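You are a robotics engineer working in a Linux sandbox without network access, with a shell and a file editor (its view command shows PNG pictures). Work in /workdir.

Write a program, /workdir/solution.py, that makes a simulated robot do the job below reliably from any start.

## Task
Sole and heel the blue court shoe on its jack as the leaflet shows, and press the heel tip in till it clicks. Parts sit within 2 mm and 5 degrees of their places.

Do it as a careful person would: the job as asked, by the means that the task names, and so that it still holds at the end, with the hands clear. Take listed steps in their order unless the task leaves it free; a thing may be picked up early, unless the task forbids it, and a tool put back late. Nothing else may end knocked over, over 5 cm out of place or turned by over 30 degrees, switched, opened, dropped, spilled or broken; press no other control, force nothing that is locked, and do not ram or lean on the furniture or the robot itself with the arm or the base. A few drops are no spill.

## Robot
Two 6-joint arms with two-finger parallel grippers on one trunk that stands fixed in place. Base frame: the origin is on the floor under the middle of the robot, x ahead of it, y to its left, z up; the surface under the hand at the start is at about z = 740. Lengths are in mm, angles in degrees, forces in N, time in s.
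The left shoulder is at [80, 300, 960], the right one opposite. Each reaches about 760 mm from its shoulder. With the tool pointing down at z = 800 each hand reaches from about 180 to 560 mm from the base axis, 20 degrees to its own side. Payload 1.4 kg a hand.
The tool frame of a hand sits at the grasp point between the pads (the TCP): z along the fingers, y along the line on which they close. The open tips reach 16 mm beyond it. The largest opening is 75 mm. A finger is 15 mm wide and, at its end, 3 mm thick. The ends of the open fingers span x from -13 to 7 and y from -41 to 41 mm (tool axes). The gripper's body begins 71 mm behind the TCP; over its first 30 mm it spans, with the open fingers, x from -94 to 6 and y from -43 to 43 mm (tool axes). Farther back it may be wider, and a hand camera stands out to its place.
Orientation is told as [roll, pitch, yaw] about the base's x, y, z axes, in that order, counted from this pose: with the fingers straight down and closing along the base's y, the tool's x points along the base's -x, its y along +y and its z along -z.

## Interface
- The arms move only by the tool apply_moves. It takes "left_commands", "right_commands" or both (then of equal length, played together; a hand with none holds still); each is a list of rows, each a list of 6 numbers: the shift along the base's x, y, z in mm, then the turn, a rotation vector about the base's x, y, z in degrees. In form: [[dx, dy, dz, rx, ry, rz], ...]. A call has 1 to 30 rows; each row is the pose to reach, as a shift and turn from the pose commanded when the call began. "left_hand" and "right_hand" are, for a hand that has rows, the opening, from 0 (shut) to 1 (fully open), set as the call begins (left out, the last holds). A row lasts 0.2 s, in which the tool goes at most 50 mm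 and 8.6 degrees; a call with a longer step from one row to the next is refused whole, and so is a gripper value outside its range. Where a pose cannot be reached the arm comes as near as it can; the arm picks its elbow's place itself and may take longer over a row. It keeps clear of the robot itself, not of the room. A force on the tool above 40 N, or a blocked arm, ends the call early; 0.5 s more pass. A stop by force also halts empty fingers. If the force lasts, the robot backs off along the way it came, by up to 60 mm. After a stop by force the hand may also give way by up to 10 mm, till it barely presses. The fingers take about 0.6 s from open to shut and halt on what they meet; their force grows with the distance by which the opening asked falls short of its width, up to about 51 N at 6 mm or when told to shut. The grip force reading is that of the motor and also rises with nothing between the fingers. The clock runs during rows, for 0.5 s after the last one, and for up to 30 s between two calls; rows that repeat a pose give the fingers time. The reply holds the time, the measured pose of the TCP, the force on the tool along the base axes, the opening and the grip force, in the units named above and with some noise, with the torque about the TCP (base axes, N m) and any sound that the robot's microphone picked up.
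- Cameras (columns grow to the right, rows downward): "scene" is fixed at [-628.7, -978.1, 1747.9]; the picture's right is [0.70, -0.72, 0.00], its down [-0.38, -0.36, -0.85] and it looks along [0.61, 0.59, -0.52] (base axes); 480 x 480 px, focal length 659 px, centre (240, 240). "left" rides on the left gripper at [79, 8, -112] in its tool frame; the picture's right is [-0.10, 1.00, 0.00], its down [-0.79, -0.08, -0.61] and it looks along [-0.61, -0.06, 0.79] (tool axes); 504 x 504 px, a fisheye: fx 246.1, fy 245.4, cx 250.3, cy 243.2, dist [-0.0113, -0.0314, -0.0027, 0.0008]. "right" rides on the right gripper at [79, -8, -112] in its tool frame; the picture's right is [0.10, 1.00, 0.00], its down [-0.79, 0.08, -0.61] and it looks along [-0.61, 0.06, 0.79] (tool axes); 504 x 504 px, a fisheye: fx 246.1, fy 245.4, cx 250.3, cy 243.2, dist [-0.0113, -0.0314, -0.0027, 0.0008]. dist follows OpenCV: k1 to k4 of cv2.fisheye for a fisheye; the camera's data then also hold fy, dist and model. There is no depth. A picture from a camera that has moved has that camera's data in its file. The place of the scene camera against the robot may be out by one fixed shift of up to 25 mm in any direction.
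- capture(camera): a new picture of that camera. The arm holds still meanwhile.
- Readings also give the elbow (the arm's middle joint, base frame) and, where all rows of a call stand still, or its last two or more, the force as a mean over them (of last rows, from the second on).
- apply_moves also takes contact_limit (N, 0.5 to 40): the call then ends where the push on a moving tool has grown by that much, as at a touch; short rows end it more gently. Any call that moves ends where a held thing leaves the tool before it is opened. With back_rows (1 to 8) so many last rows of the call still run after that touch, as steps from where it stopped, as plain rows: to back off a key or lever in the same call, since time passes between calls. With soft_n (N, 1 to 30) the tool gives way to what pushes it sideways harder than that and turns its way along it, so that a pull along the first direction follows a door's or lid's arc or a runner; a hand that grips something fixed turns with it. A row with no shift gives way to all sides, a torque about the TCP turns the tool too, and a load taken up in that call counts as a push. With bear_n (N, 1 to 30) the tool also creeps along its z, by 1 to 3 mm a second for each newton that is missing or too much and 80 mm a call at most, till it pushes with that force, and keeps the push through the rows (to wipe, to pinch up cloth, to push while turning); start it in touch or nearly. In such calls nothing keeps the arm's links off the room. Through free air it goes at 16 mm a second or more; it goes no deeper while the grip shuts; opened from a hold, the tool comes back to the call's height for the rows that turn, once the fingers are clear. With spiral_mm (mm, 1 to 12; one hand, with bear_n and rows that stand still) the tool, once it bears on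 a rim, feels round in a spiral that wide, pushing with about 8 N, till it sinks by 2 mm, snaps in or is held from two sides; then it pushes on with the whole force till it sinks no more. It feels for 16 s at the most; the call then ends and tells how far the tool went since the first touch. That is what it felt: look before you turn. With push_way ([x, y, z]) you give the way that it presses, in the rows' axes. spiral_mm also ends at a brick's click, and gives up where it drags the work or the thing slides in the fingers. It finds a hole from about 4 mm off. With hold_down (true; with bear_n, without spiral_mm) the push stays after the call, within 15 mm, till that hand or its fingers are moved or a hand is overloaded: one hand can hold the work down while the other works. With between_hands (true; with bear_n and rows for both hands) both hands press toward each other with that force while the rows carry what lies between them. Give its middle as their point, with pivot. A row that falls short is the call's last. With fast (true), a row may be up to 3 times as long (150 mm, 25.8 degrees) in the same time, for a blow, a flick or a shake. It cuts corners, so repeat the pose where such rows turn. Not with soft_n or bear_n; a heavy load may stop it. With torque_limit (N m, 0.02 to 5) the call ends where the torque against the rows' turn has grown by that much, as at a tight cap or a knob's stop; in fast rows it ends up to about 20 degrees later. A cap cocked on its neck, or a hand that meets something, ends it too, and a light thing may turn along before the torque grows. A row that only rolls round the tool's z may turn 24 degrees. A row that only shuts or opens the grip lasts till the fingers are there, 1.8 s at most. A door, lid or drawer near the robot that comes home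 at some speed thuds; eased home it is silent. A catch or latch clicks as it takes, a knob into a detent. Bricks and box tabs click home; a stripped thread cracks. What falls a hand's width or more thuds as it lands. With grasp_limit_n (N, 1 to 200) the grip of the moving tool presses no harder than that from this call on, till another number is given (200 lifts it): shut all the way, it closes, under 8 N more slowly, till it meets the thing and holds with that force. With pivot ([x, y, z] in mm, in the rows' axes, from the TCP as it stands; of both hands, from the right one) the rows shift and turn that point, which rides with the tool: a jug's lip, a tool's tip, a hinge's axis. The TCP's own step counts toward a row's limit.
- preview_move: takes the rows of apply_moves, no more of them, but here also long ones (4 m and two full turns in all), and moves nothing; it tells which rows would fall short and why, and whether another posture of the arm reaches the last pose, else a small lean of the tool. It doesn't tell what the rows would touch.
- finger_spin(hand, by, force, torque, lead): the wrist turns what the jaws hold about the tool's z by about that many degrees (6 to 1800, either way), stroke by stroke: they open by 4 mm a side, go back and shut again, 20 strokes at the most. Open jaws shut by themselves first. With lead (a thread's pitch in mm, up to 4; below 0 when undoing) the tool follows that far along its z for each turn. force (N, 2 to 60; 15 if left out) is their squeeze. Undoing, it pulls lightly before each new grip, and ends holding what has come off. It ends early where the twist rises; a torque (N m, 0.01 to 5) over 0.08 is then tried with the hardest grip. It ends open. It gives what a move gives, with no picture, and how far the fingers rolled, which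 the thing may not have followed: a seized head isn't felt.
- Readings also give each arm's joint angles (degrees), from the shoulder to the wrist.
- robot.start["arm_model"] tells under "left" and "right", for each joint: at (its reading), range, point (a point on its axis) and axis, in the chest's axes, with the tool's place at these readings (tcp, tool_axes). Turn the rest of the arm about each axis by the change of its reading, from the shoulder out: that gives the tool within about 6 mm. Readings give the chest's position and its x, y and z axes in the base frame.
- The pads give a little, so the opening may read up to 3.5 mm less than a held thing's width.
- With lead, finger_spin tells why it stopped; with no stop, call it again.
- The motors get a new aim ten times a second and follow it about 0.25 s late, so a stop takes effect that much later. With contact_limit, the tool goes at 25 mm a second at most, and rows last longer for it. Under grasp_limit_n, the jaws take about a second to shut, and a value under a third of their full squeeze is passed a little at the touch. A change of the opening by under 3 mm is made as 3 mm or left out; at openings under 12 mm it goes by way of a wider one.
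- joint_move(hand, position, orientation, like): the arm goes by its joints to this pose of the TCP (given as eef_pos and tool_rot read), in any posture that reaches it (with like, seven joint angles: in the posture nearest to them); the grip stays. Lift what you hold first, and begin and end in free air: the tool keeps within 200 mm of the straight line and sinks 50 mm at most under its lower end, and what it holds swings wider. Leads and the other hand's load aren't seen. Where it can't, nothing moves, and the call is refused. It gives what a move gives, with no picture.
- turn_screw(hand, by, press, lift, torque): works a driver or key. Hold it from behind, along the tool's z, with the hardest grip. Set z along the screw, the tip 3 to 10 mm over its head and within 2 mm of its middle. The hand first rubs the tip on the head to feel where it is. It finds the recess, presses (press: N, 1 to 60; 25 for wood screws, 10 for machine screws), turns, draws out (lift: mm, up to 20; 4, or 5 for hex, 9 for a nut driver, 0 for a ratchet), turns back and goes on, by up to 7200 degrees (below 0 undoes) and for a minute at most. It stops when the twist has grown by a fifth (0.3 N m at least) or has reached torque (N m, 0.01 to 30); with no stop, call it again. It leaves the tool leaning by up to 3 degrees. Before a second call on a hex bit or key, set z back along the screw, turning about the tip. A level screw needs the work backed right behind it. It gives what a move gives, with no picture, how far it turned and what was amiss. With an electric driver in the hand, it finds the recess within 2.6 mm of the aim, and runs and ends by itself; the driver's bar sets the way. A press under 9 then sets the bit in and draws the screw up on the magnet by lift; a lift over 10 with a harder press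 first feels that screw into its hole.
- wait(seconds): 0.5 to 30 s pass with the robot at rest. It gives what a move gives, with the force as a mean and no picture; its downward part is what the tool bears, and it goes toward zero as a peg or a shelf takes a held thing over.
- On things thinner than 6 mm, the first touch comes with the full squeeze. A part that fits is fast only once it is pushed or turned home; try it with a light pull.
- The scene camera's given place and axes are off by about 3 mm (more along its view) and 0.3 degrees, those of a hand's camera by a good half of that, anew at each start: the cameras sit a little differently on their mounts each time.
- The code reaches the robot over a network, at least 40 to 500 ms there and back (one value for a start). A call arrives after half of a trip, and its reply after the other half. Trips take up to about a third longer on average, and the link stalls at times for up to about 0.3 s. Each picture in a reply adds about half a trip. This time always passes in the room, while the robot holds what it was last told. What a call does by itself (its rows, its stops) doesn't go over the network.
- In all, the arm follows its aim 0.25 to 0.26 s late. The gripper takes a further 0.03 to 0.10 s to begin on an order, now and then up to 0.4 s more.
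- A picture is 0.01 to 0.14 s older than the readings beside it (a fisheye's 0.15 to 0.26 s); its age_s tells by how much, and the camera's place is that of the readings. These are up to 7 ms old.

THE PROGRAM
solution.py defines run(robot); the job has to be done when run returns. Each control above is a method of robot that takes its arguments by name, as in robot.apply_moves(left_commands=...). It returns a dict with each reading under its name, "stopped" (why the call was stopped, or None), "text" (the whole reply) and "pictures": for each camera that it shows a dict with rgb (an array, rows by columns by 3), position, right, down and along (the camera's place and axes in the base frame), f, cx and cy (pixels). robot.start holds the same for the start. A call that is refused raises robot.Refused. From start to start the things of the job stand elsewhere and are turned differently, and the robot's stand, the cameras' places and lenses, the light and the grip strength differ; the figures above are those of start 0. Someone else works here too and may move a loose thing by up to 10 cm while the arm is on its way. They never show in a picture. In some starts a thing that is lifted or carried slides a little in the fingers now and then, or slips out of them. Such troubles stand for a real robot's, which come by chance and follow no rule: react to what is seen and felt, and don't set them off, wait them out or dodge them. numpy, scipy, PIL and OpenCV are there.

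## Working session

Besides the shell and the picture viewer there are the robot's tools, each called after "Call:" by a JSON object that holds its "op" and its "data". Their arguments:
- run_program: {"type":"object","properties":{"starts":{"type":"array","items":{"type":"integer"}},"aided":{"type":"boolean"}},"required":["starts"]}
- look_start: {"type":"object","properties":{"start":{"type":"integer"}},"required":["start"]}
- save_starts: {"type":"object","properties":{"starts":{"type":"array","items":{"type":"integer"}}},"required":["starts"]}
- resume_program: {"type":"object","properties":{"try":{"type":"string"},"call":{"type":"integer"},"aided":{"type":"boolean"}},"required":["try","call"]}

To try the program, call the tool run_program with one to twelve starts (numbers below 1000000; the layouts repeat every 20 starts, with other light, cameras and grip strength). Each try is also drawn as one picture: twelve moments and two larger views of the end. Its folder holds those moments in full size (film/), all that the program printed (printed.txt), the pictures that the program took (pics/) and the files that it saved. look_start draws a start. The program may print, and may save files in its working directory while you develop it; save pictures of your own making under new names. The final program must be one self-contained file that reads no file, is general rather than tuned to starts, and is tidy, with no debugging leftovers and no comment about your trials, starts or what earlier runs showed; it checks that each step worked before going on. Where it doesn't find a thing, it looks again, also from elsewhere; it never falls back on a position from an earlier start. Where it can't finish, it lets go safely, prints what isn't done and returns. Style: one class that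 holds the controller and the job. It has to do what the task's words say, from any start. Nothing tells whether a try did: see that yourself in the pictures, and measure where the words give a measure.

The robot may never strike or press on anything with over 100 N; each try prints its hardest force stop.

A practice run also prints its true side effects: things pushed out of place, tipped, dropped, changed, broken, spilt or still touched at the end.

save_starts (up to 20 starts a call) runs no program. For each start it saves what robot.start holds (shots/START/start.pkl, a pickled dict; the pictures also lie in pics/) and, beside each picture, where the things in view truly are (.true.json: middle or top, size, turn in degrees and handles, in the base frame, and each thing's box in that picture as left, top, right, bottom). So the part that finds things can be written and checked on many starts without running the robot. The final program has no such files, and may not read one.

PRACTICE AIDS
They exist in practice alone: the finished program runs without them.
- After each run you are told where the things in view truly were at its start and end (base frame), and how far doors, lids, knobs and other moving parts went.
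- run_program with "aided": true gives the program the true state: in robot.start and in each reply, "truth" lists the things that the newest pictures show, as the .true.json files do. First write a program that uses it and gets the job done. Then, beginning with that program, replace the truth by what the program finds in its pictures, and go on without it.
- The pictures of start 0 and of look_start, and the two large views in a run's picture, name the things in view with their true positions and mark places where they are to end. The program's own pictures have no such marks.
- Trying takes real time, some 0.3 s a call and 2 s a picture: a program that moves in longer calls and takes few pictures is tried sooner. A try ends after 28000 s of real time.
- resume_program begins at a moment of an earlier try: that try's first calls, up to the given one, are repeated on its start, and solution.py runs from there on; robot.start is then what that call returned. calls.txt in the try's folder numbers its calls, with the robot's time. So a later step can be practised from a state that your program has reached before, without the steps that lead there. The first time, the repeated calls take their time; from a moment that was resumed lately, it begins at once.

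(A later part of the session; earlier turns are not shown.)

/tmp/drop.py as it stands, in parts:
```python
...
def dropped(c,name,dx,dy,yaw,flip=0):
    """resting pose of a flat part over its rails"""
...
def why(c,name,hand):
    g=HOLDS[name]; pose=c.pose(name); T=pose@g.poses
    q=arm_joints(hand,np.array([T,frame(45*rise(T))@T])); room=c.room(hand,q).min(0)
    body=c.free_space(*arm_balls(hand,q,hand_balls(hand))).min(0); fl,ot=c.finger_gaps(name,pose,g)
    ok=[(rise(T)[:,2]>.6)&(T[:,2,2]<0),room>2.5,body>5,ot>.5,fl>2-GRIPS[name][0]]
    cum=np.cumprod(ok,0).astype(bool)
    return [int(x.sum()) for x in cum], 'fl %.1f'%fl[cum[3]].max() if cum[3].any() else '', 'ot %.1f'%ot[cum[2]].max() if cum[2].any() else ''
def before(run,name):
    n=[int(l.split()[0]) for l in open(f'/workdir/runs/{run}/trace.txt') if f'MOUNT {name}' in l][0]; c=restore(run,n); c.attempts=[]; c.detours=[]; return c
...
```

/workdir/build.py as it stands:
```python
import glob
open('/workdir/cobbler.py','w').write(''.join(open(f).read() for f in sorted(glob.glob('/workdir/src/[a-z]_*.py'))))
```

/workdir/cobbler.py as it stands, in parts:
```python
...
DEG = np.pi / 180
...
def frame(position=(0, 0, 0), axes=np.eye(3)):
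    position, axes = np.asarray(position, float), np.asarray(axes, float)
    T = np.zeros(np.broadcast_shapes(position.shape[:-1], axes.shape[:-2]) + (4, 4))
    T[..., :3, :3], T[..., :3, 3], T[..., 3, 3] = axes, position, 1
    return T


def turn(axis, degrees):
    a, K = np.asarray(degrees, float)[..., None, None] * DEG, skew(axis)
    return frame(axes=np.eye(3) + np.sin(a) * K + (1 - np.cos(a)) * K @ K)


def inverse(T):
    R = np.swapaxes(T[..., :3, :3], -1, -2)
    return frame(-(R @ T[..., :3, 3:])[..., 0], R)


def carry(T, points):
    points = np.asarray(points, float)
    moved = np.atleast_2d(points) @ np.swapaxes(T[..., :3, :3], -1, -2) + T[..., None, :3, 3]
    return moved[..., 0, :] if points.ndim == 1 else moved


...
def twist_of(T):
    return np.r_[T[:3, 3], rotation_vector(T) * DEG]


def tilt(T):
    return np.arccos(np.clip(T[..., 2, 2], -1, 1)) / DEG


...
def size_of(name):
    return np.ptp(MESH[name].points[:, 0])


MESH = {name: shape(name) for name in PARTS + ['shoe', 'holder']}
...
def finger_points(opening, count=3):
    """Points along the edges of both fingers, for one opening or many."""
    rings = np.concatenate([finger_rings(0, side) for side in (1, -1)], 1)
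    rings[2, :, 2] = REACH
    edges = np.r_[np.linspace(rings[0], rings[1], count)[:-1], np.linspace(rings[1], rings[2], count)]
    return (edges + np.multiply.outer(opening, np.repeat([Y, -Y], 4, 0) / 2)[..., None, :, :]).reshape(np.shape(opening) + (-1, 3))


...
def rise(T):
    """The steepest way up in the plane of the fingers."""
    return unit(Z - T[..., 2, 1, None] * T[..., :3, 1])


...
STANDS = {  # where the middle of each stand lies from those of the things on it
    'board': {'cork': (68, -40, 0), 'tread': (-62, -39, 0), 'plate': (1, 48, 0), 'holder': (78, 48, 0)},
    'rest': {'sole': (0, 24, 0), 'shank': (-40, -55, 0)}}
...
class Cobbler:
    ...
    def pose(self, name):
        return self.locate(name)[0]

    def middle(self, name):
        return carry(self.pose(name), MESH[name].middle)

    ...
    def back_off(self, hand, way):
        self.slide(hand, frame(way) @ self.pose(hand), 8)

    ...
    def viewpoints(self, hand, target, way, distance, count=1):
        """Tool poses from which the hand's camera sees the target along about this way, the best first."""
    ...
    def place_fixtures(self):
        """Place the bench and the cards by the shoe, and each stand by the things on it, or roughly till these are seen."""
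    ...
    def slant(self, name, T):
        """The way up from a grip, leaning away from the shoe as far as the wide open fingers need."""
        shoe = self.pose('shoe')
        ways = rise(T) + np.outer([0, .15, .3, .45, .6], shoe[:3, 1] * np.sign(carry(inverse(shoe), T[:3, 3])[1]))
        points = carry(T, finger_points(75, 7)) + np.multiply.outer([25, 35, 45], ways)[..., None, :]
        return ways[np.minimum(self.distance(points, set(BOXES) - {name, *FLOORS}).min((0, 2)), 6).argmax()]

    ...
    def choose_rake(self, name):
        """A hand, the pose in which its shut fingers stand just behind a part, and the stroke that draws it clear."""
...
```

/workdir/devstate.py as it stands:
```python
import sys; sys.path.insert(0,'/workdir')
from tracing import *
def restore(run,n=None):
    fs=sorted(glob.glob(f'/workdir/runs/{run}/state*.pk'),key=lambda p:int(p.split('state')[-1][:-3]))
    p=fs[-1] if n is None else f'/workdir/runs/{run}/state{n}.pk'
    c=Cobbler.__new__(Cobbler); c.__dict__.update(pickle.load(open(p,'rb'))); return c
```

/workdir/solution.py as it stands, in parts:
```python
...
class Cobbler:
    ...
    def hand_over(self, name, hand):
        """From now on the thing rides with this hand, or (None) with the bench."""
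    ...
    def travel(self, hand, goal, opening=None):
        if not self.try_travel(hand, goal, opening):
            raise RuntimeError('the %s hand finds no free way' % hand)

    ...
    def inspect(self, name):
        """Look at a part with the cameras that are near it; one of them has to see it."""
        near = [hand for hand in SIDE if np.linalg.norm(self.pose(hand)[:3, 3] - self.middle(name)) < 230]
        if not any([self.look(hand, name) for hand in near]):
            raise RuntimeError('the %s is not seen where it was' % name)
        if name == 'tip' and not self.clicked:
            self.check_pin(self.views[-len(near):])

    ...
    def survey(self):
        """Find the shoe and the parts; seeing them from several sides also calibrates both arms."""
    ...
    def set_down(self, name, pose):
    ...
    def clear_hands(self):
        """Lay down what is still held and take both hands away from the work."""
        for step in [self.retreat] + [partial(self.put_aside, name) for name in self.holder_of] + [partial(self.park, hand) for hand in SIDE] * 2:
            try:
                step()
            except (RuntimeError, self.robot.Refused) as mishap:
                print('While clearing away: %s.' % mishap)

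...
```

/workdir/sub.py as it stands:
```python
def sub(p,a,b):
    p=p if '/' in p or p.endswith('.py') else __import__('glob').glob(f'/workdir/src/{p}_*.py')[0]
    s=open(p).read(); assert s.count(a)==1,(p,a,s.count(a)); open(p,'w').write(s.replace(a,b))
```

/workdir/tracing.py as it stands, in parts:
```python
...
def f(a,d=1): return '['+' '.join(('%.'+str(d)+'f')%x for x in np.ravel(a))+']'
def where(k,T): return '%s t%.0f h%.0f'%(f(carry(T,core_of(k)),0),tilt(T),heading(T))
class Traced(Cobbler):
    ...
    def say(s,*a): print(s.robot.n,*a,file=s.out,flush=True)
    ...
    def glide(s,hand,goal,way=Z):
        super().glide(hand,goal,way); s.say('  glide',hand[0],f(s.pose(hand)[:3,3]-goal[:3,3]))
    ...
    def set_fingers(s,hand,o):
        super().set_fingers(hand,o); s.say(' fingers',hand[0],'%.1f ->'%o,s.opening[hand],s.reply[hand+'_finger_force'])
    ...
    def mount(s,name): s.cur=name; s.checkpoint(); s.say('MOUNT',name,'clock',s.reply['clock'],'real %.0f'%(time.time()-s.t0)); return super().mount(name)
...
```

```bash
cd /workdir; grep -l "MOUNT heel" runs/*/trace.txt | tail -20; ls runs | tail -14; cat tracing.py
```

```text
runs/019_start71/trace.txt
runs/019_start72/trace.txt
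runs/019_start73/trace.txt
runs/019_start76/trace.txt
runs/019_start77/trace.txt
runs/019_start79/trace.txt
runs/021_start60/trace.txt
runs/021_start61/trace.txt
runs/021_start62/trace.txt
runs/021_start63/trace.txt
runs/021_start66/trace.txt
runs/021_start67/trace.txt
runs/021_start68/trace.txt
runs/021_start72/trace.txt
runs/021_start75/trace.txt
runs/021_start76/trace.txt
runs/021_start77/trace.txt
runs/021_start79/trace.txt
runs/024_start106/trace.txt
runs/027_start319/trace.txt
026_start319
027_start319
028_start401
028_start402
028_start405
028_start406
028_start408
028_start409
028_start410
028_start414
028_start415
028_start417
028_start418
028_start419
"""dev only: a Cobbler that logs what it does to trace.txt and pickles estimates"""
from replay import *
import traceback
def f(a,d=1): return '['+' '.join(('%.'+str(d)+'f')%x for x in np.ravel(a))+']'
def where(k,T): return '%s t%.0f h%.0f'%(f(carry(T,core_of(k)),0),tilt(T),heading(T))
class Traced(Cobbler):
    def __init__(s,r):
        super().__init__(r); s.opened(); s.cur=None; s.tr={}
    def opened(s): s.out=open('trace.txt','w'); s.est=open('est.pk','wb'); s.t0=time.time()
    def say(s,*a): print(s.robot.n,*a,file=s.out,flush=True)
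    def __getstate__(s): return {k:v for k,v in vars(s).items() if k not in('robot','out','est','lens','views')}
    def checkpoint(s): pickle.dump(s.__getstate__(),open(f'state{s.robot.n}.pk','wb'))
    def status(s):
        k=s.cur
        if k not in s.poses: return ''
        if k in s.holder_of:
            T=inverse(s.grip)@inverse(s.poses[k]) if hasattr(s,'grip') else np.eye(4); o='in %s %s'%(f(carry(T,13*Z)-13*Z),f(rotation_vector(T),0))
        else: o='at '+where(k,s.pose(k))
        if np.abs(s.offsets(k)[:,:2]).max()<25: o+=' off %s r%s'%(f(s.offsets(k)),f(rotation_vector(inverse(s.pose('shoe'))@s.pose(k))))
        return o
    def observe(s,view,hand,name,loose=False):
        v=super().observe(view,hand,name,loose)
        if (v.points>12 and (not v.good or name in('shoe',s.cur))) or loose: s.fits.append('%s%s %.2f/%d'%(name[:3],'' if v.good else '!',v.quality,v.points))
        return v
    def look(s,hand,loose=None):
        t=time.process_time(); s.fits=[]; r=super().look(hand,loose); tr=truths(s.robot.last).get(s.cur)
        s.say(' look',hand[0],' '.join(s.fits),'|',s.status(),'| T %s t%.0f h%.0f'%(f(tr['centre']),tr.get('tilt',0),tr['yaw']%360-180) if tr else '')
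        v=s.views[-1]; pickle.dump((s.robot.n,hand,v.pose,{k:s.pose(k) for k in [*s.poses,*SIDE]},v.balls,dict(s.opening),dict(s.q),dict(s.lag),s.state.copy(),s.cur),s.est); s.est.flush()
        return r
    def note(s,o):
        super().note(o); x=[l for l in o['text'].split('\n') if not l.startswith(('clock','left_','right_','left joints','right joints','chest','stops so far')) and l]
        if x: s.say('  REPLY',[y[:90] for y in x])
    def glide(s,hand,goal,way=Z):
        super().glide(hand,goal,way); s.say('  glide',hand[0],f(s.pose(hand)[:3,3]-goal[:3,3]))
    def slide(s,hand,goal,step=6):
        a=s.pose(hand); super().slide(hand,goal,step); s.say('  slide',hand[0],f(goal[:3,3]-a[:3,3]),'miss',f(s.pose(hand)[:3,3]-goal[:3,3]),'F',f(s.reply[hand+'_wrist_force'],0))
    def try_travel(s,hand,goal,opening=None):
        t=time.process_time(); r=super().try_travel(hand,goal,opening); s.say(' travel',hand[0],f(goal[:3,3],0),'miss '+f(s.pose(hand)[:3,3]-goal[:3,3],0) if r else 'NO WAY','%.1fs'%(time.process_time()-t)); return r
    def set_fingers(s,hand,o):
        super().set_fingers(hand,o); s.say(' fingers',hand[0],'%.1f ->'%o,s.opening[hand],s.reply[hand+'_finger_force'])
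    def identify(s,name,spots,square=False,hints=()):
        t=time.process_time(); r=super().identify(name,spots,square,hints); s.say(' identify',name,r and 'score %.2f/%d at %s'%(r.score,r.points,where(name,r.pose)),'%.1fs'%(time.process_time()-t)); return r
    def pick(s,name,hand,grip,width):
        s.grip=grip; s.say('PICK',name,hand,'way',f(grip[:3,2],2),'close',f(grip[:3,1],2),'at',f(carry(grip,13*Z),0),'width %.1f'%width); return super().pick(name,hand,grip,width)
    def fit(s,name,base,seat): s.say('FIT',name,base); return super().fit(name,base,seat)
    def send(s,hand,aims,opening=None):
        r=super().send(hand,aims,opening)
        if getattr(s,'pressing',0): s.say('   push',f(s.pose(hand)[:3,3]),'F',f(s.reply[hand+'_wrist_force'],0),s.opening[hand])
        return r
    def anchor(s,hand):
        a=s.pose(hand); t=s.reply['clock']; super().anchor(hand); s.say(' anchor',hand[0],f(s.pose(hand)[:3,3]-a[:3,3]),hand in s.adrift,'%.1fs'%(s.reply['clock']-t))
    def press(s,hand): s.say('PRESS',hand); return super().press(hand)
    def push(s,hand,forces):
        s.pressing=1
        try: return super().push(hand,forces)
        finally: s.pressing=0
    def advance(s,name):
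        s.checkpoint(); s.say('ADVANCE',name)
        try: return super().advance(name)
        except (RuntimeError,s.robot.Refused) as e: s.say('MISHAP',e); raise
    def mount(s,name): s.cur=name; s.checkpoint(); s.say('MOUNT',name,'clock',s.reply['clock'],'real %.0f'%(time.time()-s.t0)); return super().mount(name)
    def choose_rake(s,name):
        t=time.process_time(); h,T,st=super().choose_rake(name); s.say('RAKEPLAN',h,f(T[:3,3],0),'z',f(T[:3,2],2),'y',f(T[:3,1],2),'stroke',f(st,0),'%.1fs'%(time.process_time()-t)); return h,T,st
class Dropper(Traced):
    victims=PARTS; span=(65,100)
    def fit(s,name,base,seat):
        if not hasattr(s,'dropped'): s.dropped=set(); s.dice=np.random.default_rng(int(abs(sum(s.robot.start['left_eef_pos'])*1e4+s.reply['clock']*1e3)))
        if base!='shoe' or name in s.dropped or name not in s.victims: return super().fit(name,base,seat)
        s.dropped.add(name); hand=s.holder_of[name]; shoe=s.pose('shoe')
        cs=s.route(hand,arm_joints(hand,shoe@frame((GUIDES[name][1][0]+25)*Z)@inverse(s.poses[name])))
        if cs is None: return super().fit(name,base,seat)
        cs=[s.true_joints(hand)]+cs; path=np.vstack([np.linspace(a,b,30) for a,b in zip(cs,cs[1:])])
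        mid=carry(inverse(shoe)@arm_chain(hand,path)[0]@s.poses[name],MESH[name].middle); ok=np.flatnonzero(np.abs(mid[:,1])<s.dice.uniform(*s.span))
        k=ok[0]
        if k==0: s.say('NODROP'); return super().fit(name,base,seat)
        s.send(hand,[s.readings_for(hand,arm_chain(hand,q)[0]) for q in list(path[:k:10])+[path[k]]*2])
        s.say('DROP',name,'from',f(carry(inverse(shoe),s.middle(name)),0)); s.hand_over(name,None); s.set_fingers(hand,s.opening[hand]+11)
        raise RuntimeError('dev drop of the %s'%name)
    def fetch(s,name):
        T=inverse(s.pose('shoe'))@s.pose(name); s.say('FETCH',name,where(name,T)); return super().fetch(name)
def announce(n):
    def g(s,*a,**k):
        s.say(n.upper(),*[x for x in a if isinstance(x,str)]); return getattr(Cobbler,n)(s,*a,**k)
    setattr(Traced,n,g)
for n in ('rake','set_down','put_aside','find','confirm','find_in_hand','retreat','clear_hands','release','thread'): announce(n)
def guarded(c,job):
    try: job()
    except Overtime: print('dev cap'); c.say('OVERTIME')
    except Exception: t=traceback.format_exc(); c.say(t); print(t[-300:])
    c.say('END clock',c.reply['clock'],'real %.0f'%(time.time()-c.t0))
def resumed(robot,run,n):
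    c=Traced.__new__(Traced); c.__dict__.update(pickle.load(open(f'/workdir/runs/{run}/state{n}.pk','rb'))); c.robot=Logged(robot); c.robot.n=n
    c.opened(); c.views=[]; c.lens=prepare(unpack(pickle.load(open(f'/workdir/runs/{run}/log.pk','rb'))[2])['pictures']['left']) if 0 else prepare(pickle.load(open('/workdir/shots/0/start.pkl','rb'))['pictures']['left']); return c
```

```bash
cd /workdir; grep -l "MOUNT heel" runs/*/trace.txt | tr '\n' ' '; cat > /tmp/z.py <<'E'
import sys; sys.path.insert(0,'/tmp')
from drop import *
import cobbler
for run in ('024_start106','021_start63','021_start67','021_start75','027_start319'):
    c=before(run,'heel'); old=c.fixtures['leaflet']; c.place_fixtures(); print(run,f(c.pose('shoe')[:3,3],0),'leaflet moved',f(twist_of(inverse(old)@c.fixtures['leaflet'])/[1,1,1,DEG,DEG,DEG]))
    for x,y,h in ((104,-269,-174),(104,-269,90),(70,-265,-174),(70,-255,60),(40,-245,20),(45,-300,-60)):
        c.poses['heel']=frame(carry(c.pose('shoe'),[x,y,0])*[1,1,0]+[0,0,733.5])@turn(Z,h)
        c.fixtures['heel']=c.poses['heel']
        nv=[len(c.viewpoints('right',c.middle('heel'),np.array(w)*[1,-1,1],110+size_of('heel')/2.2,3)) for w in ((.1,0,-1),(.9,0,-1))]; del c.fixtures['heel']
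        print('  ',x,y,h,why(c,'heel','right'),'views',nv)
E
timeout 550 python3 /tmp/z.py
```

```text
runs/015_start0/trace.txt runs/015_start17/trace.txt runs/015_start4/trace.txt runs/018_start41/trace.txt runs/018_start42/trace.txt runs/018_start43/trace.txt runs/018_start44/trace.txt runs/018_start45/trace.txt runs/018_start48/trace.txt runs/018_start49/trace.txt runs/018_start51/trace.txt runs/018_start54/trace.txt runs/018_start55/trace.txt runs/018_start56/trace.txt runs/018_start58/trace.txt runs/019_start61/trace.txt runs/019_start62/trace.txt runs/019_start66/trace.txt runs/019_start67/trace.txt runs/019_start69/trace.txt runs/019_start70/trace.txt runs/019_start71/trace.txt runs/019_start72/trace.txt runs/019_start73/trace.txt runs/019_start76/trace.txt runs/019_start77/trace.txt runs/019_start79/trace.txt runs/021_start60/trace.txt runs/021_start61/trace.txt runs/021_start62/trace.txt runs/021_start63/trace.txt runs/021_start66/trace.txt runs/021_start67/trace.txt runs/021_start68/trace.txt runs/021_start72/trace.txt runs/021_start75/trace.txt runs/021_start76/trace.txt runs/021_start77/trace.txt runs/021_start79/trace.txt runs/024_start106/trace.txt runs/027_start319/trace.txt 024_start106 [615 72 844] leaflet moved [0.2 5.1 0.1 -0.4 0.1 0.7]
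   104 -269 -174 ([180, 12, 3, 3, 3], 'fl 23.0', 'ot 8.5') views [3, 3]
   104 -269 90 ([180, 13, 4, 4, 4], 'fl 23.0', 'ot 10.4') views [3, 3]
   70 -265 -174 ([180, 15, 6, 6, 6], 'fl 23.0', 'ot 19.9') views [3, 3]
   70 -255 60 ([180, 22, 7, 7, 7], 'fl 22.9', 'ot 18.3') views [3, 3]
   40 -245 20 ([180, 19, 13, 13, 13], 'fl 17.5', 'ot 18.4') views [3, 3]
   45 -300 -60 ([180, 19, 12, 12, 12], 'fl 22.9', 'ot 22.9') views [3, 3]
021_start63 [511 -66 844] leaflet moved [-1.0 13.0 -0.7 -0.9 0.0 1.3]
   104 -269 -174 ([180, 21, 13, 13, 13], 'fl 22.4', 'ot 9.2') views [3, 3]
   104 -269 90 ([180, 22, 14, 14, 14], 'fl 22.4', 'ot 10.9') views [3, 3]
   70 -265 -174 ([180, 22, 14, 14, 14], 'fl 22.4', 'ot 19.9') views [3, 3]
   70 -255 60 ([180, 59, 43, 41, 41], 'fl 22.4', 'ot 22.8') views [3, 3]
   40 -245 20 ([180, 66, 47, 33, 33], 'fl 22.4', 'ot 17.4') views [3, 3]
   45 -300 -60 ([180, 50, 37, 37, 37], 'fl 22.3', 'ot 26.4') views [3, 3]
021_start67 [567 -31 844] leaflet moved [-10.4 -7.5 -6.1 1.2 -0.0 -2.5]
   104 -269 -174 ([180, 18, 12, 12, 12], 'fl 21.6', 'ot 8.7') views [3, 3]
   104 -269 90 ([180, 18, 12, 12, 12], 'fl 21.6', 'ot 10.7') views [3, 3]
   70 -265 -174 ([180, 21, 14, 14, 14], 'fl 21.6', 'ot 20.1') views [3, 3]
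   70 -255 60 ([180, 40, 25, 25, 25], 'fl 21.7', 'ot 20.4') views [3, 3]
   40 -245 20 ([180, 46, 30, 20, 20], 'fl 21.7', 'ot 17.9') views [3, 3]
   45 -300 -60 ([180, 44, 31, 31, 31], 'fl 21.5', 'ot 27.1') views [3, 3]
021_start75 [584 116 844] leaflet moved [-11.3 9.2 -7.1 -2.2 0.2 3.3]
   104 -269 -174 ([180, 15, 9, 9, 9], 'fl 22.5', 'ot 8.5') views [3, 3]
   104 -269 90 ([180, 15, 9, 9, 9], 'fl 22.5', 'ot 10.5') views [3, 3]
   70 -265 -174 ([180, 18, 9, 9, 9], 'fl 22.4', 'ot 20.1') views [3, 3]
   70 -255 60 ([180, 30, 17, 17, 17], 'fl 22.4', 'ot 19.8') views [3, 3]
   40 -245 20 ([180, 21, 15, 15, 15], 'fl 22.4', 'ot 18.5') views [3, 3]
   45 -300 -60 ([180, 21, 15, 15, 15], 'fl 22.3', 'ot 22.1') views [3, 3]
027_start319 [463 -42 844] leaflet moved [3.8 -7.4 2.3 -1.4 0.0 1.3]
   104 -269 -174 ([180, 62, 12, 12, 12], 'fl 20.0', 'ot 8.8') views [3, 3]
   104 -269 90 ([180, 58, 14, 14, 14], 'fl 20.0', 'ot 11.0') views [3, 3]
   70 -265 -174 ([180, 77, 21, 20, 20], 'fl 20.2', 'ot 20.5') views [3, 3]
   70 -255 60 ([180, 63, 41, 39, 39], 'fl 20.3', 'ot 20.7') views [3, 3]
   40 -245 20 ([180, 79, 52, 41, 41], 'fl 20.3', 'ot 17.4') views [3, 3]
   45 -300 -60 ([180, 61, 43, 43, 43], 'fl 19.8', 'ot 27.3') views [3, 3]
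```

```bash
cd /workdir; cat sub.py dropper.py wrapper.py; python3 - <<'E'
from sub import sub
sub('e_d','''    def slant(self, name, T):
        """The way up from a grip, leaning away from the shoe as far as the wide open fingers need."""''','''    def slant(self, name, T, opening):
        """The way up from a grip, leaning away from the shoe as far as fingers with this opening need."""''')
sub('e_d','finger_points(75, 7)) + np.multiply','finger_points(opening, 7)) + np.multiply')
sub('e_e','(rise(T), self.slant(name, T))','(rise(T), self.slant(name, T, 75))')
sub('e_e','self.back_off(hand, 35 * slant)','self.back_off(hand, 35 * self.slant(name, self.pose(hand), width))')
sub('e_d','''        """Level shifts by which a lying part could slide to a freer spot on the bench, the most useful first."""''','''        """Level shifts by which a lying part could slide back on its rails or to a freer spot, the most useful first."""''')
sub('e_d','''        for length, angle in product((20, 35, 55), range(0, 360, 30)):
''','''        if name in STANDS['board'] and name in self.homes:
            home = carry(self.homes[name], MESH[name].middle)
            stroke = (home - middle) * [1, 1, 0]
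            if 6 < np.linalg.norm(stroke) < 45 and points[(points @ stroke).argmax(), 2] > home[2] - 2:
                rated.append((-np.inf, stroke))
        for length, angle in product((20, 35, 55), range(0, 360, 30)):
''')
E
python3 build.py; cat > /tmp/z2.py <<'E'
import sys; sys.path.insert(0,'/tmp')
from drop import *
for run in sys.argv[1:]:
  for name in ('cork','tread','plate'):
    c=before(run,name); c.place_fixtures(); print(run,name,f(c.pose('shoe')[:3,3],0))
    k=1 if name!='plate' else .7
    for dx,dy,yaw in [(0,-17,8),(0,-26,0),(0,14,0),(0,20,0),(-24,-17,0),(0,-16,35)]:
        c.poses[name]=dropped(c,name,dx*k,dy*k,yaw); w=why(c,name,'right')[0][-1]
        r=''
        if not w:
            try: h,T,st=c.choose_rake(name); r='%s z%s y%s stroke %s'%(h,f(T[:3,2],2),f(T[:3,1],2),f(st,0))
            except RuntimeError as e: r=str(e)
        print('  ',dx,dy,yaw,'tilt %.0f'%tilt(c.pose(name)),'grips',w,r,flush=True)
E
timeout 560 python3 /tmp/z2.py 024_start106 027_start319
```

```text
def sub(p,a,b):
    p=p if '/' in p or p.endswith('.py') else __import__('glob').glob(f'/workdir/src/{p}_*.py')[0]
    s=open(p).read(); assert s.count(a)==1,(p,a,s.count(a)); open(p,'w').write(s.replace(a,b))
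import sys; sys.path.insert(0,'/workdir')
from tracing import *
def run(robot):
    c=Dropper(Logged(robot)); guarded(c,c.work)
import sys; sys.path.insert(0,'/workdir')
from tracing import *
def run(robot):
    c=Traced(Logged(robot)); guarded(c,c.work)
024_start106 cork [615 72 844]
   0 -17 8 tilt 20 grips 0 right z[0.13 -0.05 -0.99] y[0.27 0.96 -0.01] stroke [1 17 0]
   0 -26 0 tilt 14 grips 0 right z[0.80 -0.12 -0.58] y[0.12 0.99 -0.03] stroke [2 26 0]
   0 14 0 tilt 19 grips 0 right z[0.38 0.46 -0.81] y[0.09 0.85 0.52] stroke [-1 -15 -0]
   0 20 0 tilt 16 grips 0 right z[0.36 0.56 -0.75] y[0.03 0.80 0.60] stroke [-1 -20 0]
   -24 -17 0 tilt 17 grips 22 
   0 -16 35 tilt 19 grips 17 
024_start106 tread [615 72 844]
   0 -17 8 tilt 18 grips 0 right z[0.64 -0.02 -0.77] y[-0.00 1.00 -0.03] stroke [1 18 0]
   0 -26 0 tilt 14 grips 0 right z[0.71 -0.05 -0.71] y[0.02 1.00 -0.05] stroke [1 26 0]
   0 14 0 tilt 19 grips 0 right z[0.45 0.37 -0.82] y[-0.01 0.91 0.40] stroke [-1 -14 0]
   0 20 0 tilt 16 grips 0 right z[0.39 0.40 -0.83] y[-0.06 0.91 0.41] stroke [-2 -20 0]
   -24 -17 0 tilt 16 grips 17 
   0 -16 35 tilt 17 grips 10 
024_start106 plate [615 72 844]
   0 -17 8 tilt 27 grips 56 
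   0 -26 0 tilt 22 grips 51 
   0 14 0 tilt 33 grips 23 
   0 20 0 tilt 26 grips 25 
   -24 -17 0 tilt 20 grips 45 
   0 -16 35 tilt 23 grips 55 
027_start319 cork [463 -42 844]
   0 -17 8 tilt 20 grips 0 right z[0.00 -0.04 -1.00] y[0.16 0.99 -0.04] stroke [1 17 0]
   0 -26 0 tilt 14 grips 0 right z[-0.07 -0.05 -1.00] y[0.23 0.97 -0.06] stroke [2 26 0]
   0 14 0 tilt 19 grips 0 right z[-0.08 0.60 -0.80] y[-0.22 0.77 0.60] stroke [-2 -15 -0]
   0 20 0 tilt 16 grips 0 right z[-0.12 0.58 -0.81] y[0.14 0.82 0.56] stroke [-2 -20 0]
   -24 -17 0 tilt 17 grips 9 
   0 -16 35 tilt 19 grips 5 
027_start319 tread [464 -42 844]
   0 -17 8 tilt 18 grips 0 right z[0.04 -0.03 -1.00] y[0.80 0.60 0.02] stroke [-17 -10 0]
   0 -26 0 tilt 14 grips 0 no hand can take the tread
   0 14 0 tilt 19 grips 0 right z[-0.02 0.32 -0.95] y[0.09 0.94 0.32] stroke [-2 -14 0]
   0 20 0 tilt 16 grips 0 right z[0.02 0.41 -0.91] y[0.11 0.90 0.41] stroke [-2 -19 0]
   -24 -17 0 tilt 16 grips 25 
   0 -16 35 tilt 17 grips 14 
027_start319 plate [464 -42 844]
   0 -17 8 tilt 27 grips 55 
   0 -26 0 tilt 22 grips 54 
   0 14 0 tilt 33 grips 32 
   0 20 0 tilt 26 grips 32 
   -24 -17 0 tilt 20 grips 40 
   0 -16 35 tilt 23 grips 59 
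```

```bash
cd /workdir; python3 - <<'E'
from sub import sub
sub('e_d','''        if name in STANDS['board'] and name in self.homes:
            home = carry(self.homes[name], MESH[name].middle)
            stroke = (home - middle) * [1, 1, 0]
            if 6 < np.linalg.norm(stroke) < 45 and points[(points @ stroke).argmax(), 2] > home[2] - 2:
                rated.append((-np.inf, stroke))
''','''        for along in (0, 8, -8, 15, -15) if name in STANDS['board'] and name in self.homes else ():
            home = carry(self.homes[name], MESH[name].middle + along * X)
            stroke = (home - middle) * [1, 1, 0]
            if 6 + abs(along) / 1.5 < np.linalg.norm(stroke) < 45 and points[(points @ stroke).argmax(), 2] > home[2] - 2:
                rated.append((-np.inf, stroke))
''')
E
python3 build.py; cat > /tmp/z3.py <<'E'
import sys; sys.path.insert(0,'/tmp')
from drop import *
c=before('027_start319','tread'); B=inverse(c.fixtures['board'])
for k in c.poses: print(k,f(carry(B,c.middle(k)),0))
E
python3 /tmp/z3.py; sed -i "s/for name in ('cork','tread','plate')/for name in ('cork','tread')/; s/,(-24,-17,0),(0,-16,35)\]/]/" /tmp/z2.py; (timeout 560 python3 /tmp/z2.py 027_start319 021_start63 021_start72 > /tmp/z2a.txt &  timeout 560 python3 /tmp/z2.py 021_start75 021_start60 018_start58 > /tmp/z2b.txt; wait); cat /tmp/z2a.txt /tmp/z2b.txt
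```

```text
shoe [0 145 121]
sole [0 145 121]
shank [40 146 115]
cork [-72 140 137]
tread [61 40 11]
plate [-1 -47 11]
holder [-78 -48 8]
heel [74 -47 16]
027_start319 cork [463 -42 844]
   0 -17 8 tilt 20 grips 0 right z[0.00 -0.04 -1.00] y[0.16 0.99 -0.04] stroke [1 17 0]
   0 -26 0 tilt 14 grips 0 right z[-0.07 -0.05 -1.00] y[0.23 0.97 -0.06] stroke [2 26 0]
   0 14 0 tilt 19 grips 0 right z[-0.08 0.60 -0.80] y[-0.22 0.77 0.60] stroke [-2 -15 -0]
   0 20 0 tilt 16 grips 0 right z[-0.12 0.58 -0.81] y[0.14 0.82 0.56] stroke [-2 -20 0]
027_start319 tread [464 -42 844]
   0 -17 8 tilt 18 grips 0 right z[0.53 -0.22 -0.82] y[0.17 0.97 -0.15] stroke [9 17 0]
   0 -26 0 tilt 14 grips 0 no hand can take the tread
   0 14 0 tilt 19 grips 0 right z[0.27 0.29 -0.92] y[0.14 0.93 0.34] stroke [-2 -14 0]
   0 20 0 tilt 16 grips 0 right z[0.04 0.39 -0.92] y[-0.00 0.92 0.39] stroke [-2 -19 0]
021_start63 cork [511 -66 844]
   0 -17 8 tilt 20 grips 0 right z[0.15 -0.06 -0.99] y[0.08 1.00 -0.04] stroke [0 17 0]
   0 -26 0 tilt 14 grips 0 right z[0.25 -0.20 -0.95] y[0.12 0.98 -0.17] stroke [0 25 0]
   0 14 0 tilt 19 grips 0 right z[0.32 0.51 -0.80] y[-0.20 0.86 0.47] stroke [-0 -15 -0]
   0 20 0 tilt 16 grips 0 right z[0.24 0.52 -0.82] y[0.04 0.84 0.54] stroke [-0 -21 0]
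021_start63 tread [511 -66 844]
   0 -17 8 tilt 18 grips 0 right z[0.11 -0.04 -0.99] y[0.07 1.00 -0.03] stroke [-0 18 0]
   0 -26 0 tilt 14 grips 0 right z[0.23 -0.02 -0.97] y[0.06 1.00 -0.01] stroke [0 26 0]
   0 14 0 tilt 19 grips 0 right z[0.30 0.36 -0.88] y[-0.18 0.93 0.32] stroke [-1 -14 0]
   0 20 0 tilt 16 grips 0 right z[0.33 0.38 -0.86] y[0.07 0.90 0.43] stroke [-1 -20 0]
021_start72 cork [464 15 844]
   0 -17 8 tilt 20 grips 0 right z[0.03 -0.01 -1.00] y[0.10 1.00 -0.00] stroke [-1 17 0]
   0 -26 0 tilt 14 grips 0 right z[-0.28 0.03 -0.96] y[0.19 0.98 -0.03] stroke [-1 26 0]
   0 14 0 tilt 19 grips 0 right z[-0.01 0.57 -0.82] y[-0.08 0.82 0.57] stroke [1 -14 -0]
   0 20 0 tilt 16 grips 0 right z[-0.03 0.61 -0.79] y[-0.11 0.79 0.61] stroke [1 -20 0]
021_start72 tread [464 15 844]
   0 -17 8 tilt 18 grips 0 right z[0.73 -0.15 -0.67] y[0.11 0.99 -0.10] stroke [7 18 0]
   0 -26 0 tilt 14 grips 0 no hand can take the tread
   0 14 0 tilt 19 grips 0 right z[0.13 0.44 -0.89] y[0.02 0.89 0.45] stroke [0 -14 0]
   0 20 0 tilt 16 grips 0 right z[0.40 0.43 -0.81] y[-0.20 0.90 0.39] stroke [1 -20 0]
021_start75 cork [584 116 844]
   0 -17 8 tilt 20 grips 0 right z[0.11 -0.01 -0.99] y[0.08 1.00 -0.00] stroke [0 17 0]
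   0 -26 0 tilt 14 grips 0 right z[0.02 -0.02 -1.00] y[0.17 0.99 -0.02] stroke [0 26 0]
   0 14 0 tilt 19 grips 0 left z[0.81 0.22 -0.55] y[0.02 0.92 0.39] stroke [0 -15 -0]
   0 20 0 tilt 16 grips 0 right z[0.72 0.28 -0.64] y[0.06 0.89 0.45] stroke [0 -20 0]
021_start75 tread [584 116 844]
   0 -17 8 tilt 18 grips 0 right z[0.69 -0.12 -0.72] y[0.09 0.99 -0.08] stroke [7 18 0]
   0 -26 0 tilt 14 grips 0 no hand can take the tread
   0 14 0 tilt 19 grips 0 right z[0.28 0.34 -0.90] y[0.06 0.93 0.37] stroke [-1 -14 0]
   0 20 0 tilt 16 grips 0 right z[0.38 0.38 -0.84] y[0.08 0.89 0.44] stroke [-1 -20 0]
021_start60 cork [522 -28 844]
   0 -17 8 tilt 20 grips 0 right z[-0.02 -0.03 -1.00] y[0.05 1.00 -0.03] stroke [-1 17 0]
   0 -26 0 tilt 14 grips 0 right z[0.11 -0.02 -0.99] y[0.15 0.99 -0.00] stroke [-2 26 0]
   0 14 0 tilt 19 grips 0 right z[0.36 0.38 -0.85] y[-0.14 0.92 0.36] stroke [1 -15 -0]
   0 20 0 tilt 16 grips 0 right z[0.24 0.46 -0.85] y[-0.06 0.89 0.46] stroke [1 -20 0]
021_start60 tread [522 -29 844]
   0 -17 8 tilt 18 grips 0 right z[0.02 -0.25 -0.97] y[-0.18 0.95 -0.25] stroke [6 18 0]
   0 -26 0 tilt 14 grips 0 no hand can take the tread
   0 14 0 tilt 19 grips 0 right z[0.01 0.33 -0.94] y[0.01 0.94 0.33] stroke [0 -14 0]
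   0 20 0 tilt 16 grips 0 right z[0.22 0.37 -0.91] y[0.00 0.93 0.37] stroke [0 -20 0]
018_start58 cork [616 -25 844]
   0 -17 8 tilt 20 grips 0 right z[0.03 -0.10 -0.99] y[0.07 0.99 -0.10] stroke [-0 17 0]
   0 -26 0 tilt 14 grips 0 right z[0.51 -0.05 -0.86] y[0.09 1.00 -0.01] stroke [-1 26 0]
   0 14 0 tilt 19 grips 0 right z[0.43 0.42 -0.80] y[-0.03 0.89 0.45] stroke [1 -14 0]
   0 20 0 tilt 16 grips 0 right z[0.73 0.33 -0.60] y[-0.01 0.88 0.47] stroke [1 -20 0]
018_start58 tread [616 -25 844]
   0 -17 8 tilt 18 grips 0 right z[0.44 0.03 -0.90] y[-0.14 0.99 -0.04] stroke [-1 18 0]
   0 -26 0 tilt 14 grips 0 right z[0.47 0.00 -0.88] y[-0.02 1.00 -0.01] stroke [-1 26 0]
   0 14 0 tilt 19 grips 0 right z[0.33 0.43 -0.84] y[-0.07 0.90 0.43] stroke [0 -14 0]
   0 20 0 tilt 16 grips 0 right z[0.42 0.41 -0.81] y[-0.04 0.90 0.44] stroke [0 -20 0]
```

```bash
cd /workdir; cat >> tracing.py <<'E'
class Finished(Exception): pass
class Tipper(Traced):
    def pass_on(s,name):
        hand=s.holder_of[name]
        if not s.todo: s.set_down(name,s.homes[name]); raise Finished
        dx,dy,yaw=s.todo.pop(0); m=carry(s.homes[name],MESH[name].middle)
        P=frame(m+[dx,dy,6])@turn(Z,yaw)@frame(-m)@s.homes[name]; G=P@inverse(s.poses[name])
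        s.travel(hand,frame(30*Z)@G); s.inspect(name); s.glide(hand,P@inverse(s.poses[name]))
        s.say('DROP',name,dx,dy,yaw); s.hand_over(name,None); s.set_fingers(hand,s.opening[hand]+11); s.back_off(hand,35*Z)
        raise RuntimeError('dev drop of the %s'%name)
    def fetch(s,name):
        T=inverse(s.fixtures['board'])@s.pose(name); s.say('FETCH',name,where(name,T)); return super().fetch(name)
    def work(s):
        s.survey(); d=np.random.default_rng(int(abs(sum(s.robot.start['left_eef_pos'])*1e4)))
        for name,dys in (('cork',(-1,1)),('tread',(-1,))):
            s.todo=[(round(d.uniform(-5,5)),k*round(d.uniform(17,23) if k<0 else d.uniform(15,18)),round(d.uniform(-6,6))) for k in dys]
            try: print(name,s.mount(name))
            except Finished: print(name,'finished'); s.say('FINISHED',name)
        s.clear_hands()
E
sed 's/Dropper/Tipper/' dropper.py > tipper.py; cp tipper.py solution.py; python3 -c "import tipper"
```

```text
(no output)
```

Call:
{"op": "run_program", "data": {"starts": [518,519,503,515], "aided": true}}

```text
start 518: the program ran to its end; ended at 347 s after 194 calls; force stops 0; side effects: none; picture: runs/029_start518/film.png
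truly, at the start (base frame, mm): steel shank middle [554.0, 200.0, 779.0], turned -178.0 degrees; leather sole middle [517.0, 120.0, 782.0], turned -178.0 degrees; cork filler middle [448.0, -134.0, 759.0], turned -178.0 degrees; rubber tread middle [578.0, -130.0, 760.0], turned -178.0 degrees; block heel middle [606.0, -294.0, 756.0], turned 66.0 degrees; heel plate middle [518.0, -220.0, 759.0], turned -178.0 degrees; heel tip middle [446.0, -331.0, 748.0], turned -91.0 degrees; white strap end middle [476.0, -352.0, 746.0], turned -91.0 degrees; black strap end middle [424.0, -414.0, 746.0], turned -90.0 degrees; tagged party shoe middle [490.0, 400.0, 760.0], turned -2.0 degrees; pink shoe box right inner wall middle [298.0, 426.0, 741.0], turned to 0.0 degrees (shut 90.0, open 0.0); parts board middle [517.0, -172.0, 752.0], turned -88.0 degrees; white strap middle [564.0, -354.0, 744.0]; black strap middle [535.0, -414.0, 743.0]; pink shoe box right wall top middle [298.0, 460.0, 741.0], turned to 0.0 degrees (shut 90.0, open 0.0); sole rest middle [516.0, 145.0, 770.0], turned -178.0 degrees
truly, at the end (base frame, mm): steel shank middle [554.0, 200.0, 779.0], turned -178.0 degrees; leather sole middle [517.0, 120.0, 782.0], turned -178.0 degrees; cork filler middle [448.0, -135.0, 759.0], turned -178.0 degrees; rubber tread middle [578.0, -130.0, 760.0], turned -177.0 degrees; block heel middle [606.0, -294.0, 756.0], turned 66.0 degrees; heel plate middle [518.0, -219.0, 759.0], turned -178.0 degrees; heel tip middle [446.0, -331.0, 748.0], turned -91.0 degrees; pink shoe box right inner wall middle [298.0, 426.0, 741.0], turned to 0.0 degrees (shut 90.0, open 0.0); pink shoe box right wall top middle [298.0, 460.0, 741.0], turned to 0.0 degrees (shut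 90.0, open 0.0); black strap end middle [424.0, -414.0, 746.0], turned -90.0 degrees; pink shoe box right outer wall middle [298.0, 495.0, 741.0], turned to 0.0 degrees (shut 90.0, open 0.0); pink shoe box right back ear middle [397.0, 499.0, 741.0], turned to 0.0 degrees (shut 90.0, open 0.0); tagged party shoe middle [490.0, 400.0, 760.0], turned -2.0 degrees; white strap end middle [476.0, -352.0, 746.0], turned -91.0 degrees; pink shoe box right front ear middle [198.0, 499.0, 741.0], turned to -0.0 degrees (shut 90.0, open 0.0); black strap middle [535.0, -414.0, 743.0]
truly, parts that move: pink shoe box right inner wall turns from 90 (shut) to 0 (open) degrees: 0 at the start, 0 to 0 on the way, 0 at the end; pink shoe box right wall top turns from 90 (shut) to 0 (open) degrees: 0 at the start, 0 to 0 on the way, 0 at the end; pink shoe box right outer wall turns from 90 (shut) to 0 (open) degrees: 0 at the start, 0 to 0 on the way, 0 at the end; pink shoe box right back ear turns from 90 (shut) to 0 (open) degrees: 0 at the start, 0 to 0 on the way, 0 at the end; pink shoe box right front ear turns from 90 (shut) to 0 (open) degrees: -0 at the start, -0 to -0 on the way, -0 at the end; pink shoe box right lid wing turns from 90 (shut) to 0 (open) degrees: 0 at the start, 0 to 0 on the way, 0 at the end
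Trying again: dev drop of the cork.
Trying again: the fingers missed the cork.
Trying again: dev drop of the cork.
cork finished
Trying again: dev drop of the tread.
Trying again: the tread had to be raked clear.
tread finished

start 519: the program ran to its end; ended at 646 s after 315 calls; force stops 0; side effects: none; picture: runs/029_start519/film.png
truly, at the start (base frame, mm): steel shank middle [405.0, 190.0, 779.0], turned 176.0 degrees; leather sole middle [359.0, 115.0, 782.0], turned 176.0 degrees; cork filler middle [299.0, -129.0, 759.0], turned 176.0 degrees; rubber tread middle [429.0, -137.0, 760.0], turned 176.0 degrees; block heel middle [435.0, -226.0, 764.0], turned 176.0 degrees; heel plate middle [361.0, -221.0, 759.0], turned 176.0 degrees; heel tip middle [332.0, -314.0, 748.0], turned -70.0 degrees; white strap middle [385.0, -355.0, 744.0]; white strap end middle [473.0, -354.0, 746.0], turned -90.0 degrees; tagged party shoe middle [340.0, 400.0, 760.0], turned -2.0 degrees; white strap end middle [297.0, -354.0, 746.0], turned -90.0 degrees; black strap middle [385.0, -414.0, 743.0]; parts board middle [365.0, -173.0, 752.0], turned -94.0 degrees; black strap end middle [496.0, -414.0, 746.0], turned -90.0 degrees; sole rest middle [361.0, 140.0, 770.0], turned 176.0 degrees; black strap end middle [274.0, -414.0, 746.0], turned -90.0 degrees
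truly, at the end (base frame, mm): steel shank middle [405.0, 190.0, 779.0], turned 176.0 degrees; leather sole middle [359.0, 115.0, 782.0], turned 176.0 degrees; cork filler middle [310.0, -117.0, 759.0], turned 179.0 degrees; rubber tread middle [427.0, -137.0, 760.0], turned 177.0 degrees; block heel middle [452.0, -214.0, 764.0], turned 180.0 degrees; heel plate middle [376.0, -207.0, 759.0], turned 179.0 degrees; heel tip middle [332.0, -314.0, 748.0], turned -70.0 degrees; tagged party shoe middle [340.0, 400.0, 760.0], turned -2.0 degrees; black strap middle [385.0, -414.0, 743.0]; white strap end middle [297.0, -354.0, 746.0], turned -90.0 degrees; white strap middle [385.0, -355.0, 744.0]; black strap end middle [274.0, -414.0, 746.0], turned -90.0 degrees; cork sandal sole middle [385.0, -519.0, 760.0], turned 0.0 degrees; white strap end middle [473.0, -354.0, 746.0], turned -90.0 degrees; black strap end middle [496.0, -414.0, 746.0], turned -90.0 degrees; pattern card middle [614.0, -520.0, 860.0], turned -90.0 degrees
truly, parts that move: pink shoe box right lid wing turns from 90 (shut) to 0 (open) degrees: 0 at the start, 0 to 0 on the way, 0 at the end; pink shoe box right back ear turns from 90 (shut) to 0 (open) degrees: 0 at the start, 0 to 0 on the way, 0 at the end; pink shoe box right inner wall turns from 90 (shut) to 0 (open) degrees: 0 at the start, 0 to 0 on the way, 0 at the end; pink shoe box right wall top turns from 90 (shut) to 0 (open) degrees: 0 at the start, 0 to 0 on the way, 0 at the end; pink shoe box right outer wall turns from 90 (shut) to 0 (open) degrees: 0 at the start, 0 to 0 on the way, 0 at the end; pink shoe box lid turns from 90 (shut) to 0 (open) degrees: -0 at the start, -0 to -0 on the way, -0 at the end
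Trying again: dev drop of the cork.
Trying again: dev drop of the cork.
cork finished
Trying again: dev drop of the tread.
Trying again: the fingers missed the tread.
Trying again: the fingers missed the tread.
Trying again: the tread had to be raked clear.
Trying again: the tread had to be raked clear.
Trying again: the tread had to be raked clear.
Trying again: the tread had to be raked clear.
Trying again: the tread had to be raked clear.
Trying again: the tread had to be raked clear.
Trying again: the tread had to be raked clear.
tread finished

start 503: the program ran to its end; ended at 416 s after 195 calls; force stops 0; side effects: none; picture: runs/029_start503/film.png
truly, at the start (base frame, mm): steel shank middle [444.0, 133.0, 779.0], turned -176.0 degrees; leather sole middle [411.0, 52.0, 782.0], turned -176.0 degrees; cork filler middle [341.0, -178.0, 759.0], turned 177.0 degrees; rubber tread middle [471.0, -185.0, 760.0], turned 177.0 degrees; block heel middle [483.0, -356.0, 756.0], turned -128.0 degrees; heel plate middle [404.0, -269.0, 759.0], turned 177.0 degrees; heel tip middle [350.0, -267.0, 757.0], turned 152.0 degrees; tagged party shoe middle [390.0, 350.0, 760.0], turned -2.0 degrees; parts board middle [407.0, -221.0, 752.0], turned -93.0 degrees; white strap end middle [347.0, -404.0, 746.0], turned -90.0 degrees; white strap middle [435.0, -405.0, 744.0]; white strap end middle [523.0, -404.0, 746.0], turned -90.0 degrees; pink shoe box right lid wing middle [399.0, 464.0, 741.0], turned to 0.0 degrees (shut 90.0, open 0.0); black strap middle [435.0, -464.0, 743.0]; black strap end middle [324.0, -464.0, 746.0], turned -90.0 degrees; pink shoe box right back ear middle [297.0, 449.0, 741.0], turned to 0.0 degrees (shut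 90.0, open 0.0)
truly, at the end (base frame, mm): steel shank middle [444.0, 133.0, 779.0], turned -176.0 degrees; leather sole middle [411.0, 52.0, 782.0], turned -176.0 degrees; cork filler middle [341.0, -177.0, 759.0], turned 178.0 degrees; rubber tread middle [471.0, -184.0, 760.0], turned 177.0 degrees; block heel middle [483.0, -356.0, 756.0], turned -128.0 degrees; heel plate middle [405.0, -268.0, 759.0], turned 177.0 degrees; heel tip middle [351.0, -265.0, 757.0], turned 151.0 degrees; tagged party shoe middle [390.0, 350.0, 760.0], turned -2.0 degrees; white strap end middle [347.0, -404.0, 746.0], turned -90.0 degrees; black strap end middle [324.0, -464.0, 746.0], turned -90.0 degrees; pink shoe box right back ear middle [297.0, 449.0, 741.0], turned to 0.0 degrees (shut 90.0, open 0.0); pink shoe box right lid wing middle [399.0, 464.0, 741.0], turned to 0.0 degrees (shut 90.0, open 0.0); white strap middle [435.0, -405.0, 744.0]; black strap middle [435.0, -464.0, 743.0]; pink shoe box right wall top middle [198.0, 410.0, 741.0], turned to 0.0 degrees (shut 90.0, open 0.0); pink shoe box right inner wall middle [198.0, 376.0, 741.0], turned to 0.0 degrees (shut 90.0, open 0.0)
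truly, parts that move: pink shoe box right lid wing turns from 90 (shut) to 0 (open) degrees: 0 at the start, 0 to 0 on the way, 0 at the end; pink shoe box right back ear turns from 90 (shut) to 0 (open) degrees: 0 at the start, 0 to 0 on the way, 0 at the end; pink shoe box right inner wall turns from 90 (shut) to 0 (open) degrees: 0 at the start, 0 to 0 on the way, 0 at the end; pink shoe box right wall top turns from 90 (shut) to 0 (open) degrees: 0 at the start, 0 to 0 on the way, 0 at the end; pink shoe box right outer wall turns from 90 (shut) to 0 (open) degrees: 0 at the start, 0 to 0 on the way, 0 at the end
Trying again: dev drop of the cork.
Trying again: the cork had to be raked clear.
Trying again: dev drop of the cork.
cork finished
Trying again: dev drop of the tread.
Trying again: the tread had to be raked clear.
tread finished

start 515: the program ran to its end; ended at 432 s after 195 calls; force stops 0; side effects: none; picture: runs/029_start515/film.png
truly, at the start (base frame, mm): steel shank middle [515.0, 323.0, 779.0], turned 180.0 degrees; leather sole middle [475.0, 245.0, 782.0], turned 180.0 degrees; cork filler middle [384.0, 14.0, 759.0], turned -179.0 degrees; rubber tread middle [514.0, 17.0, 760.0], turned -179.0 degrees; block heel middle [528.0, -71.0, 764.0], turned -179.0 degrees; heel plate middle [453.0, -72.0, 759.0], turned -179.0 degrees; heel tip middle [462.0, -154.0, 748.0], turned 99.0 degrees; black strap end middle [374.0, -264.0, 746.0], turned -90.0 degrees; sole rest middle [475.0, 270.0, 770.0], turned -180.0 degrees; white strap end middle [397.0, -204.0, 746.0], turned -90.0 degrees; black strap middle [485.0, -264.0, 743.0]; cork sandal sole middle [485.0, -369.0, 760.0], turned 0.0 degrees; white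 strap middle [485.0, -205.0, 744.0]; unsoled court shoe middle [475.0, 121.0, 830.0], turned -180.0 degrees; white strap end middle [573.0, -204.0, 746.0], turned -90.0 degrees; black strap end middle [596.0, -264.0, 746.0], turned -90.0 degrees
truly, at the end (base frame, mm): steel shank middle [515.0, 323.0, 779.0], turned 180.0 degrees; leather sole middle [475.0, 245.0, 782.0], turned 180.0 degrees; cork filler middle [384.0, 16.0, 759.0], turned -179.0 degrees; rubber tread middle [514.0, 17.0, 760.0], turned -179.0 degrees; block heel middle [528.0, -70.0, 764.0], turned -179.0 degrees; heel plate middle [453.0, -71.0, 759.0], turned -179.0 degrees; heel tip middle [462.0, -154.0, 748.0], turned 99.0 degrees; black strap end middle [374.0, -264.0, 746.0], turned -90.0 degrees; cork sandal sole middle [485.0, -369.0, 760.0], turned 0.0 degrees; tagged party shoe middle [440.0, 550.0, 760.0], turned -2.0 degrees; pink shoe box right inner wall middle [248.0, 576.0, 741.0], turned to 0.0 degrees (shut 90.0, open 0.0); white strap end middle [397.0, -204.0, 746.0], turned -90.0 degrees; black strap middle [485.0, -264.0, 743.0]; sole rest middle [475.0, 270.0, 770.0], turned -180.0 degrees; pink shoe box right wall top middle [248.0, 610.0, 741.0], turned to 0.0 degrees (shut 90.0, open 0.0); white strap middle [485.0, -205.0, 744.0]
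truly, parts that move: pink shoe box right outer wall turns from 90 (shut) to 0 (open) degrees: 0 at the start, 0 to 0 on the way, 0 at the end; pink shoe box right front ear turns from 90 (shut) to 0 (open) degrees: -0 at the start, -0 to -0 on the way, -0 at the end; pink shoe box right inner wall turns from 90 (shut) to 0 (open) degrees: 0 at the start, 0 to 0 on the way, 0 at the end; pink shoe box right wall top turns from 90 (shut) to 0 (open) degrees: 0 at the start, 0 to 0 on the way, 0 at the end
Trying again: dev drop of the cork.
Trying again: the cork had to be raked clear.
Trying again: dev drop of the cork.
cork finished
Trying again: dev drop of the tread.
Trying again: the tread had to be raked clear.
tread finished
```

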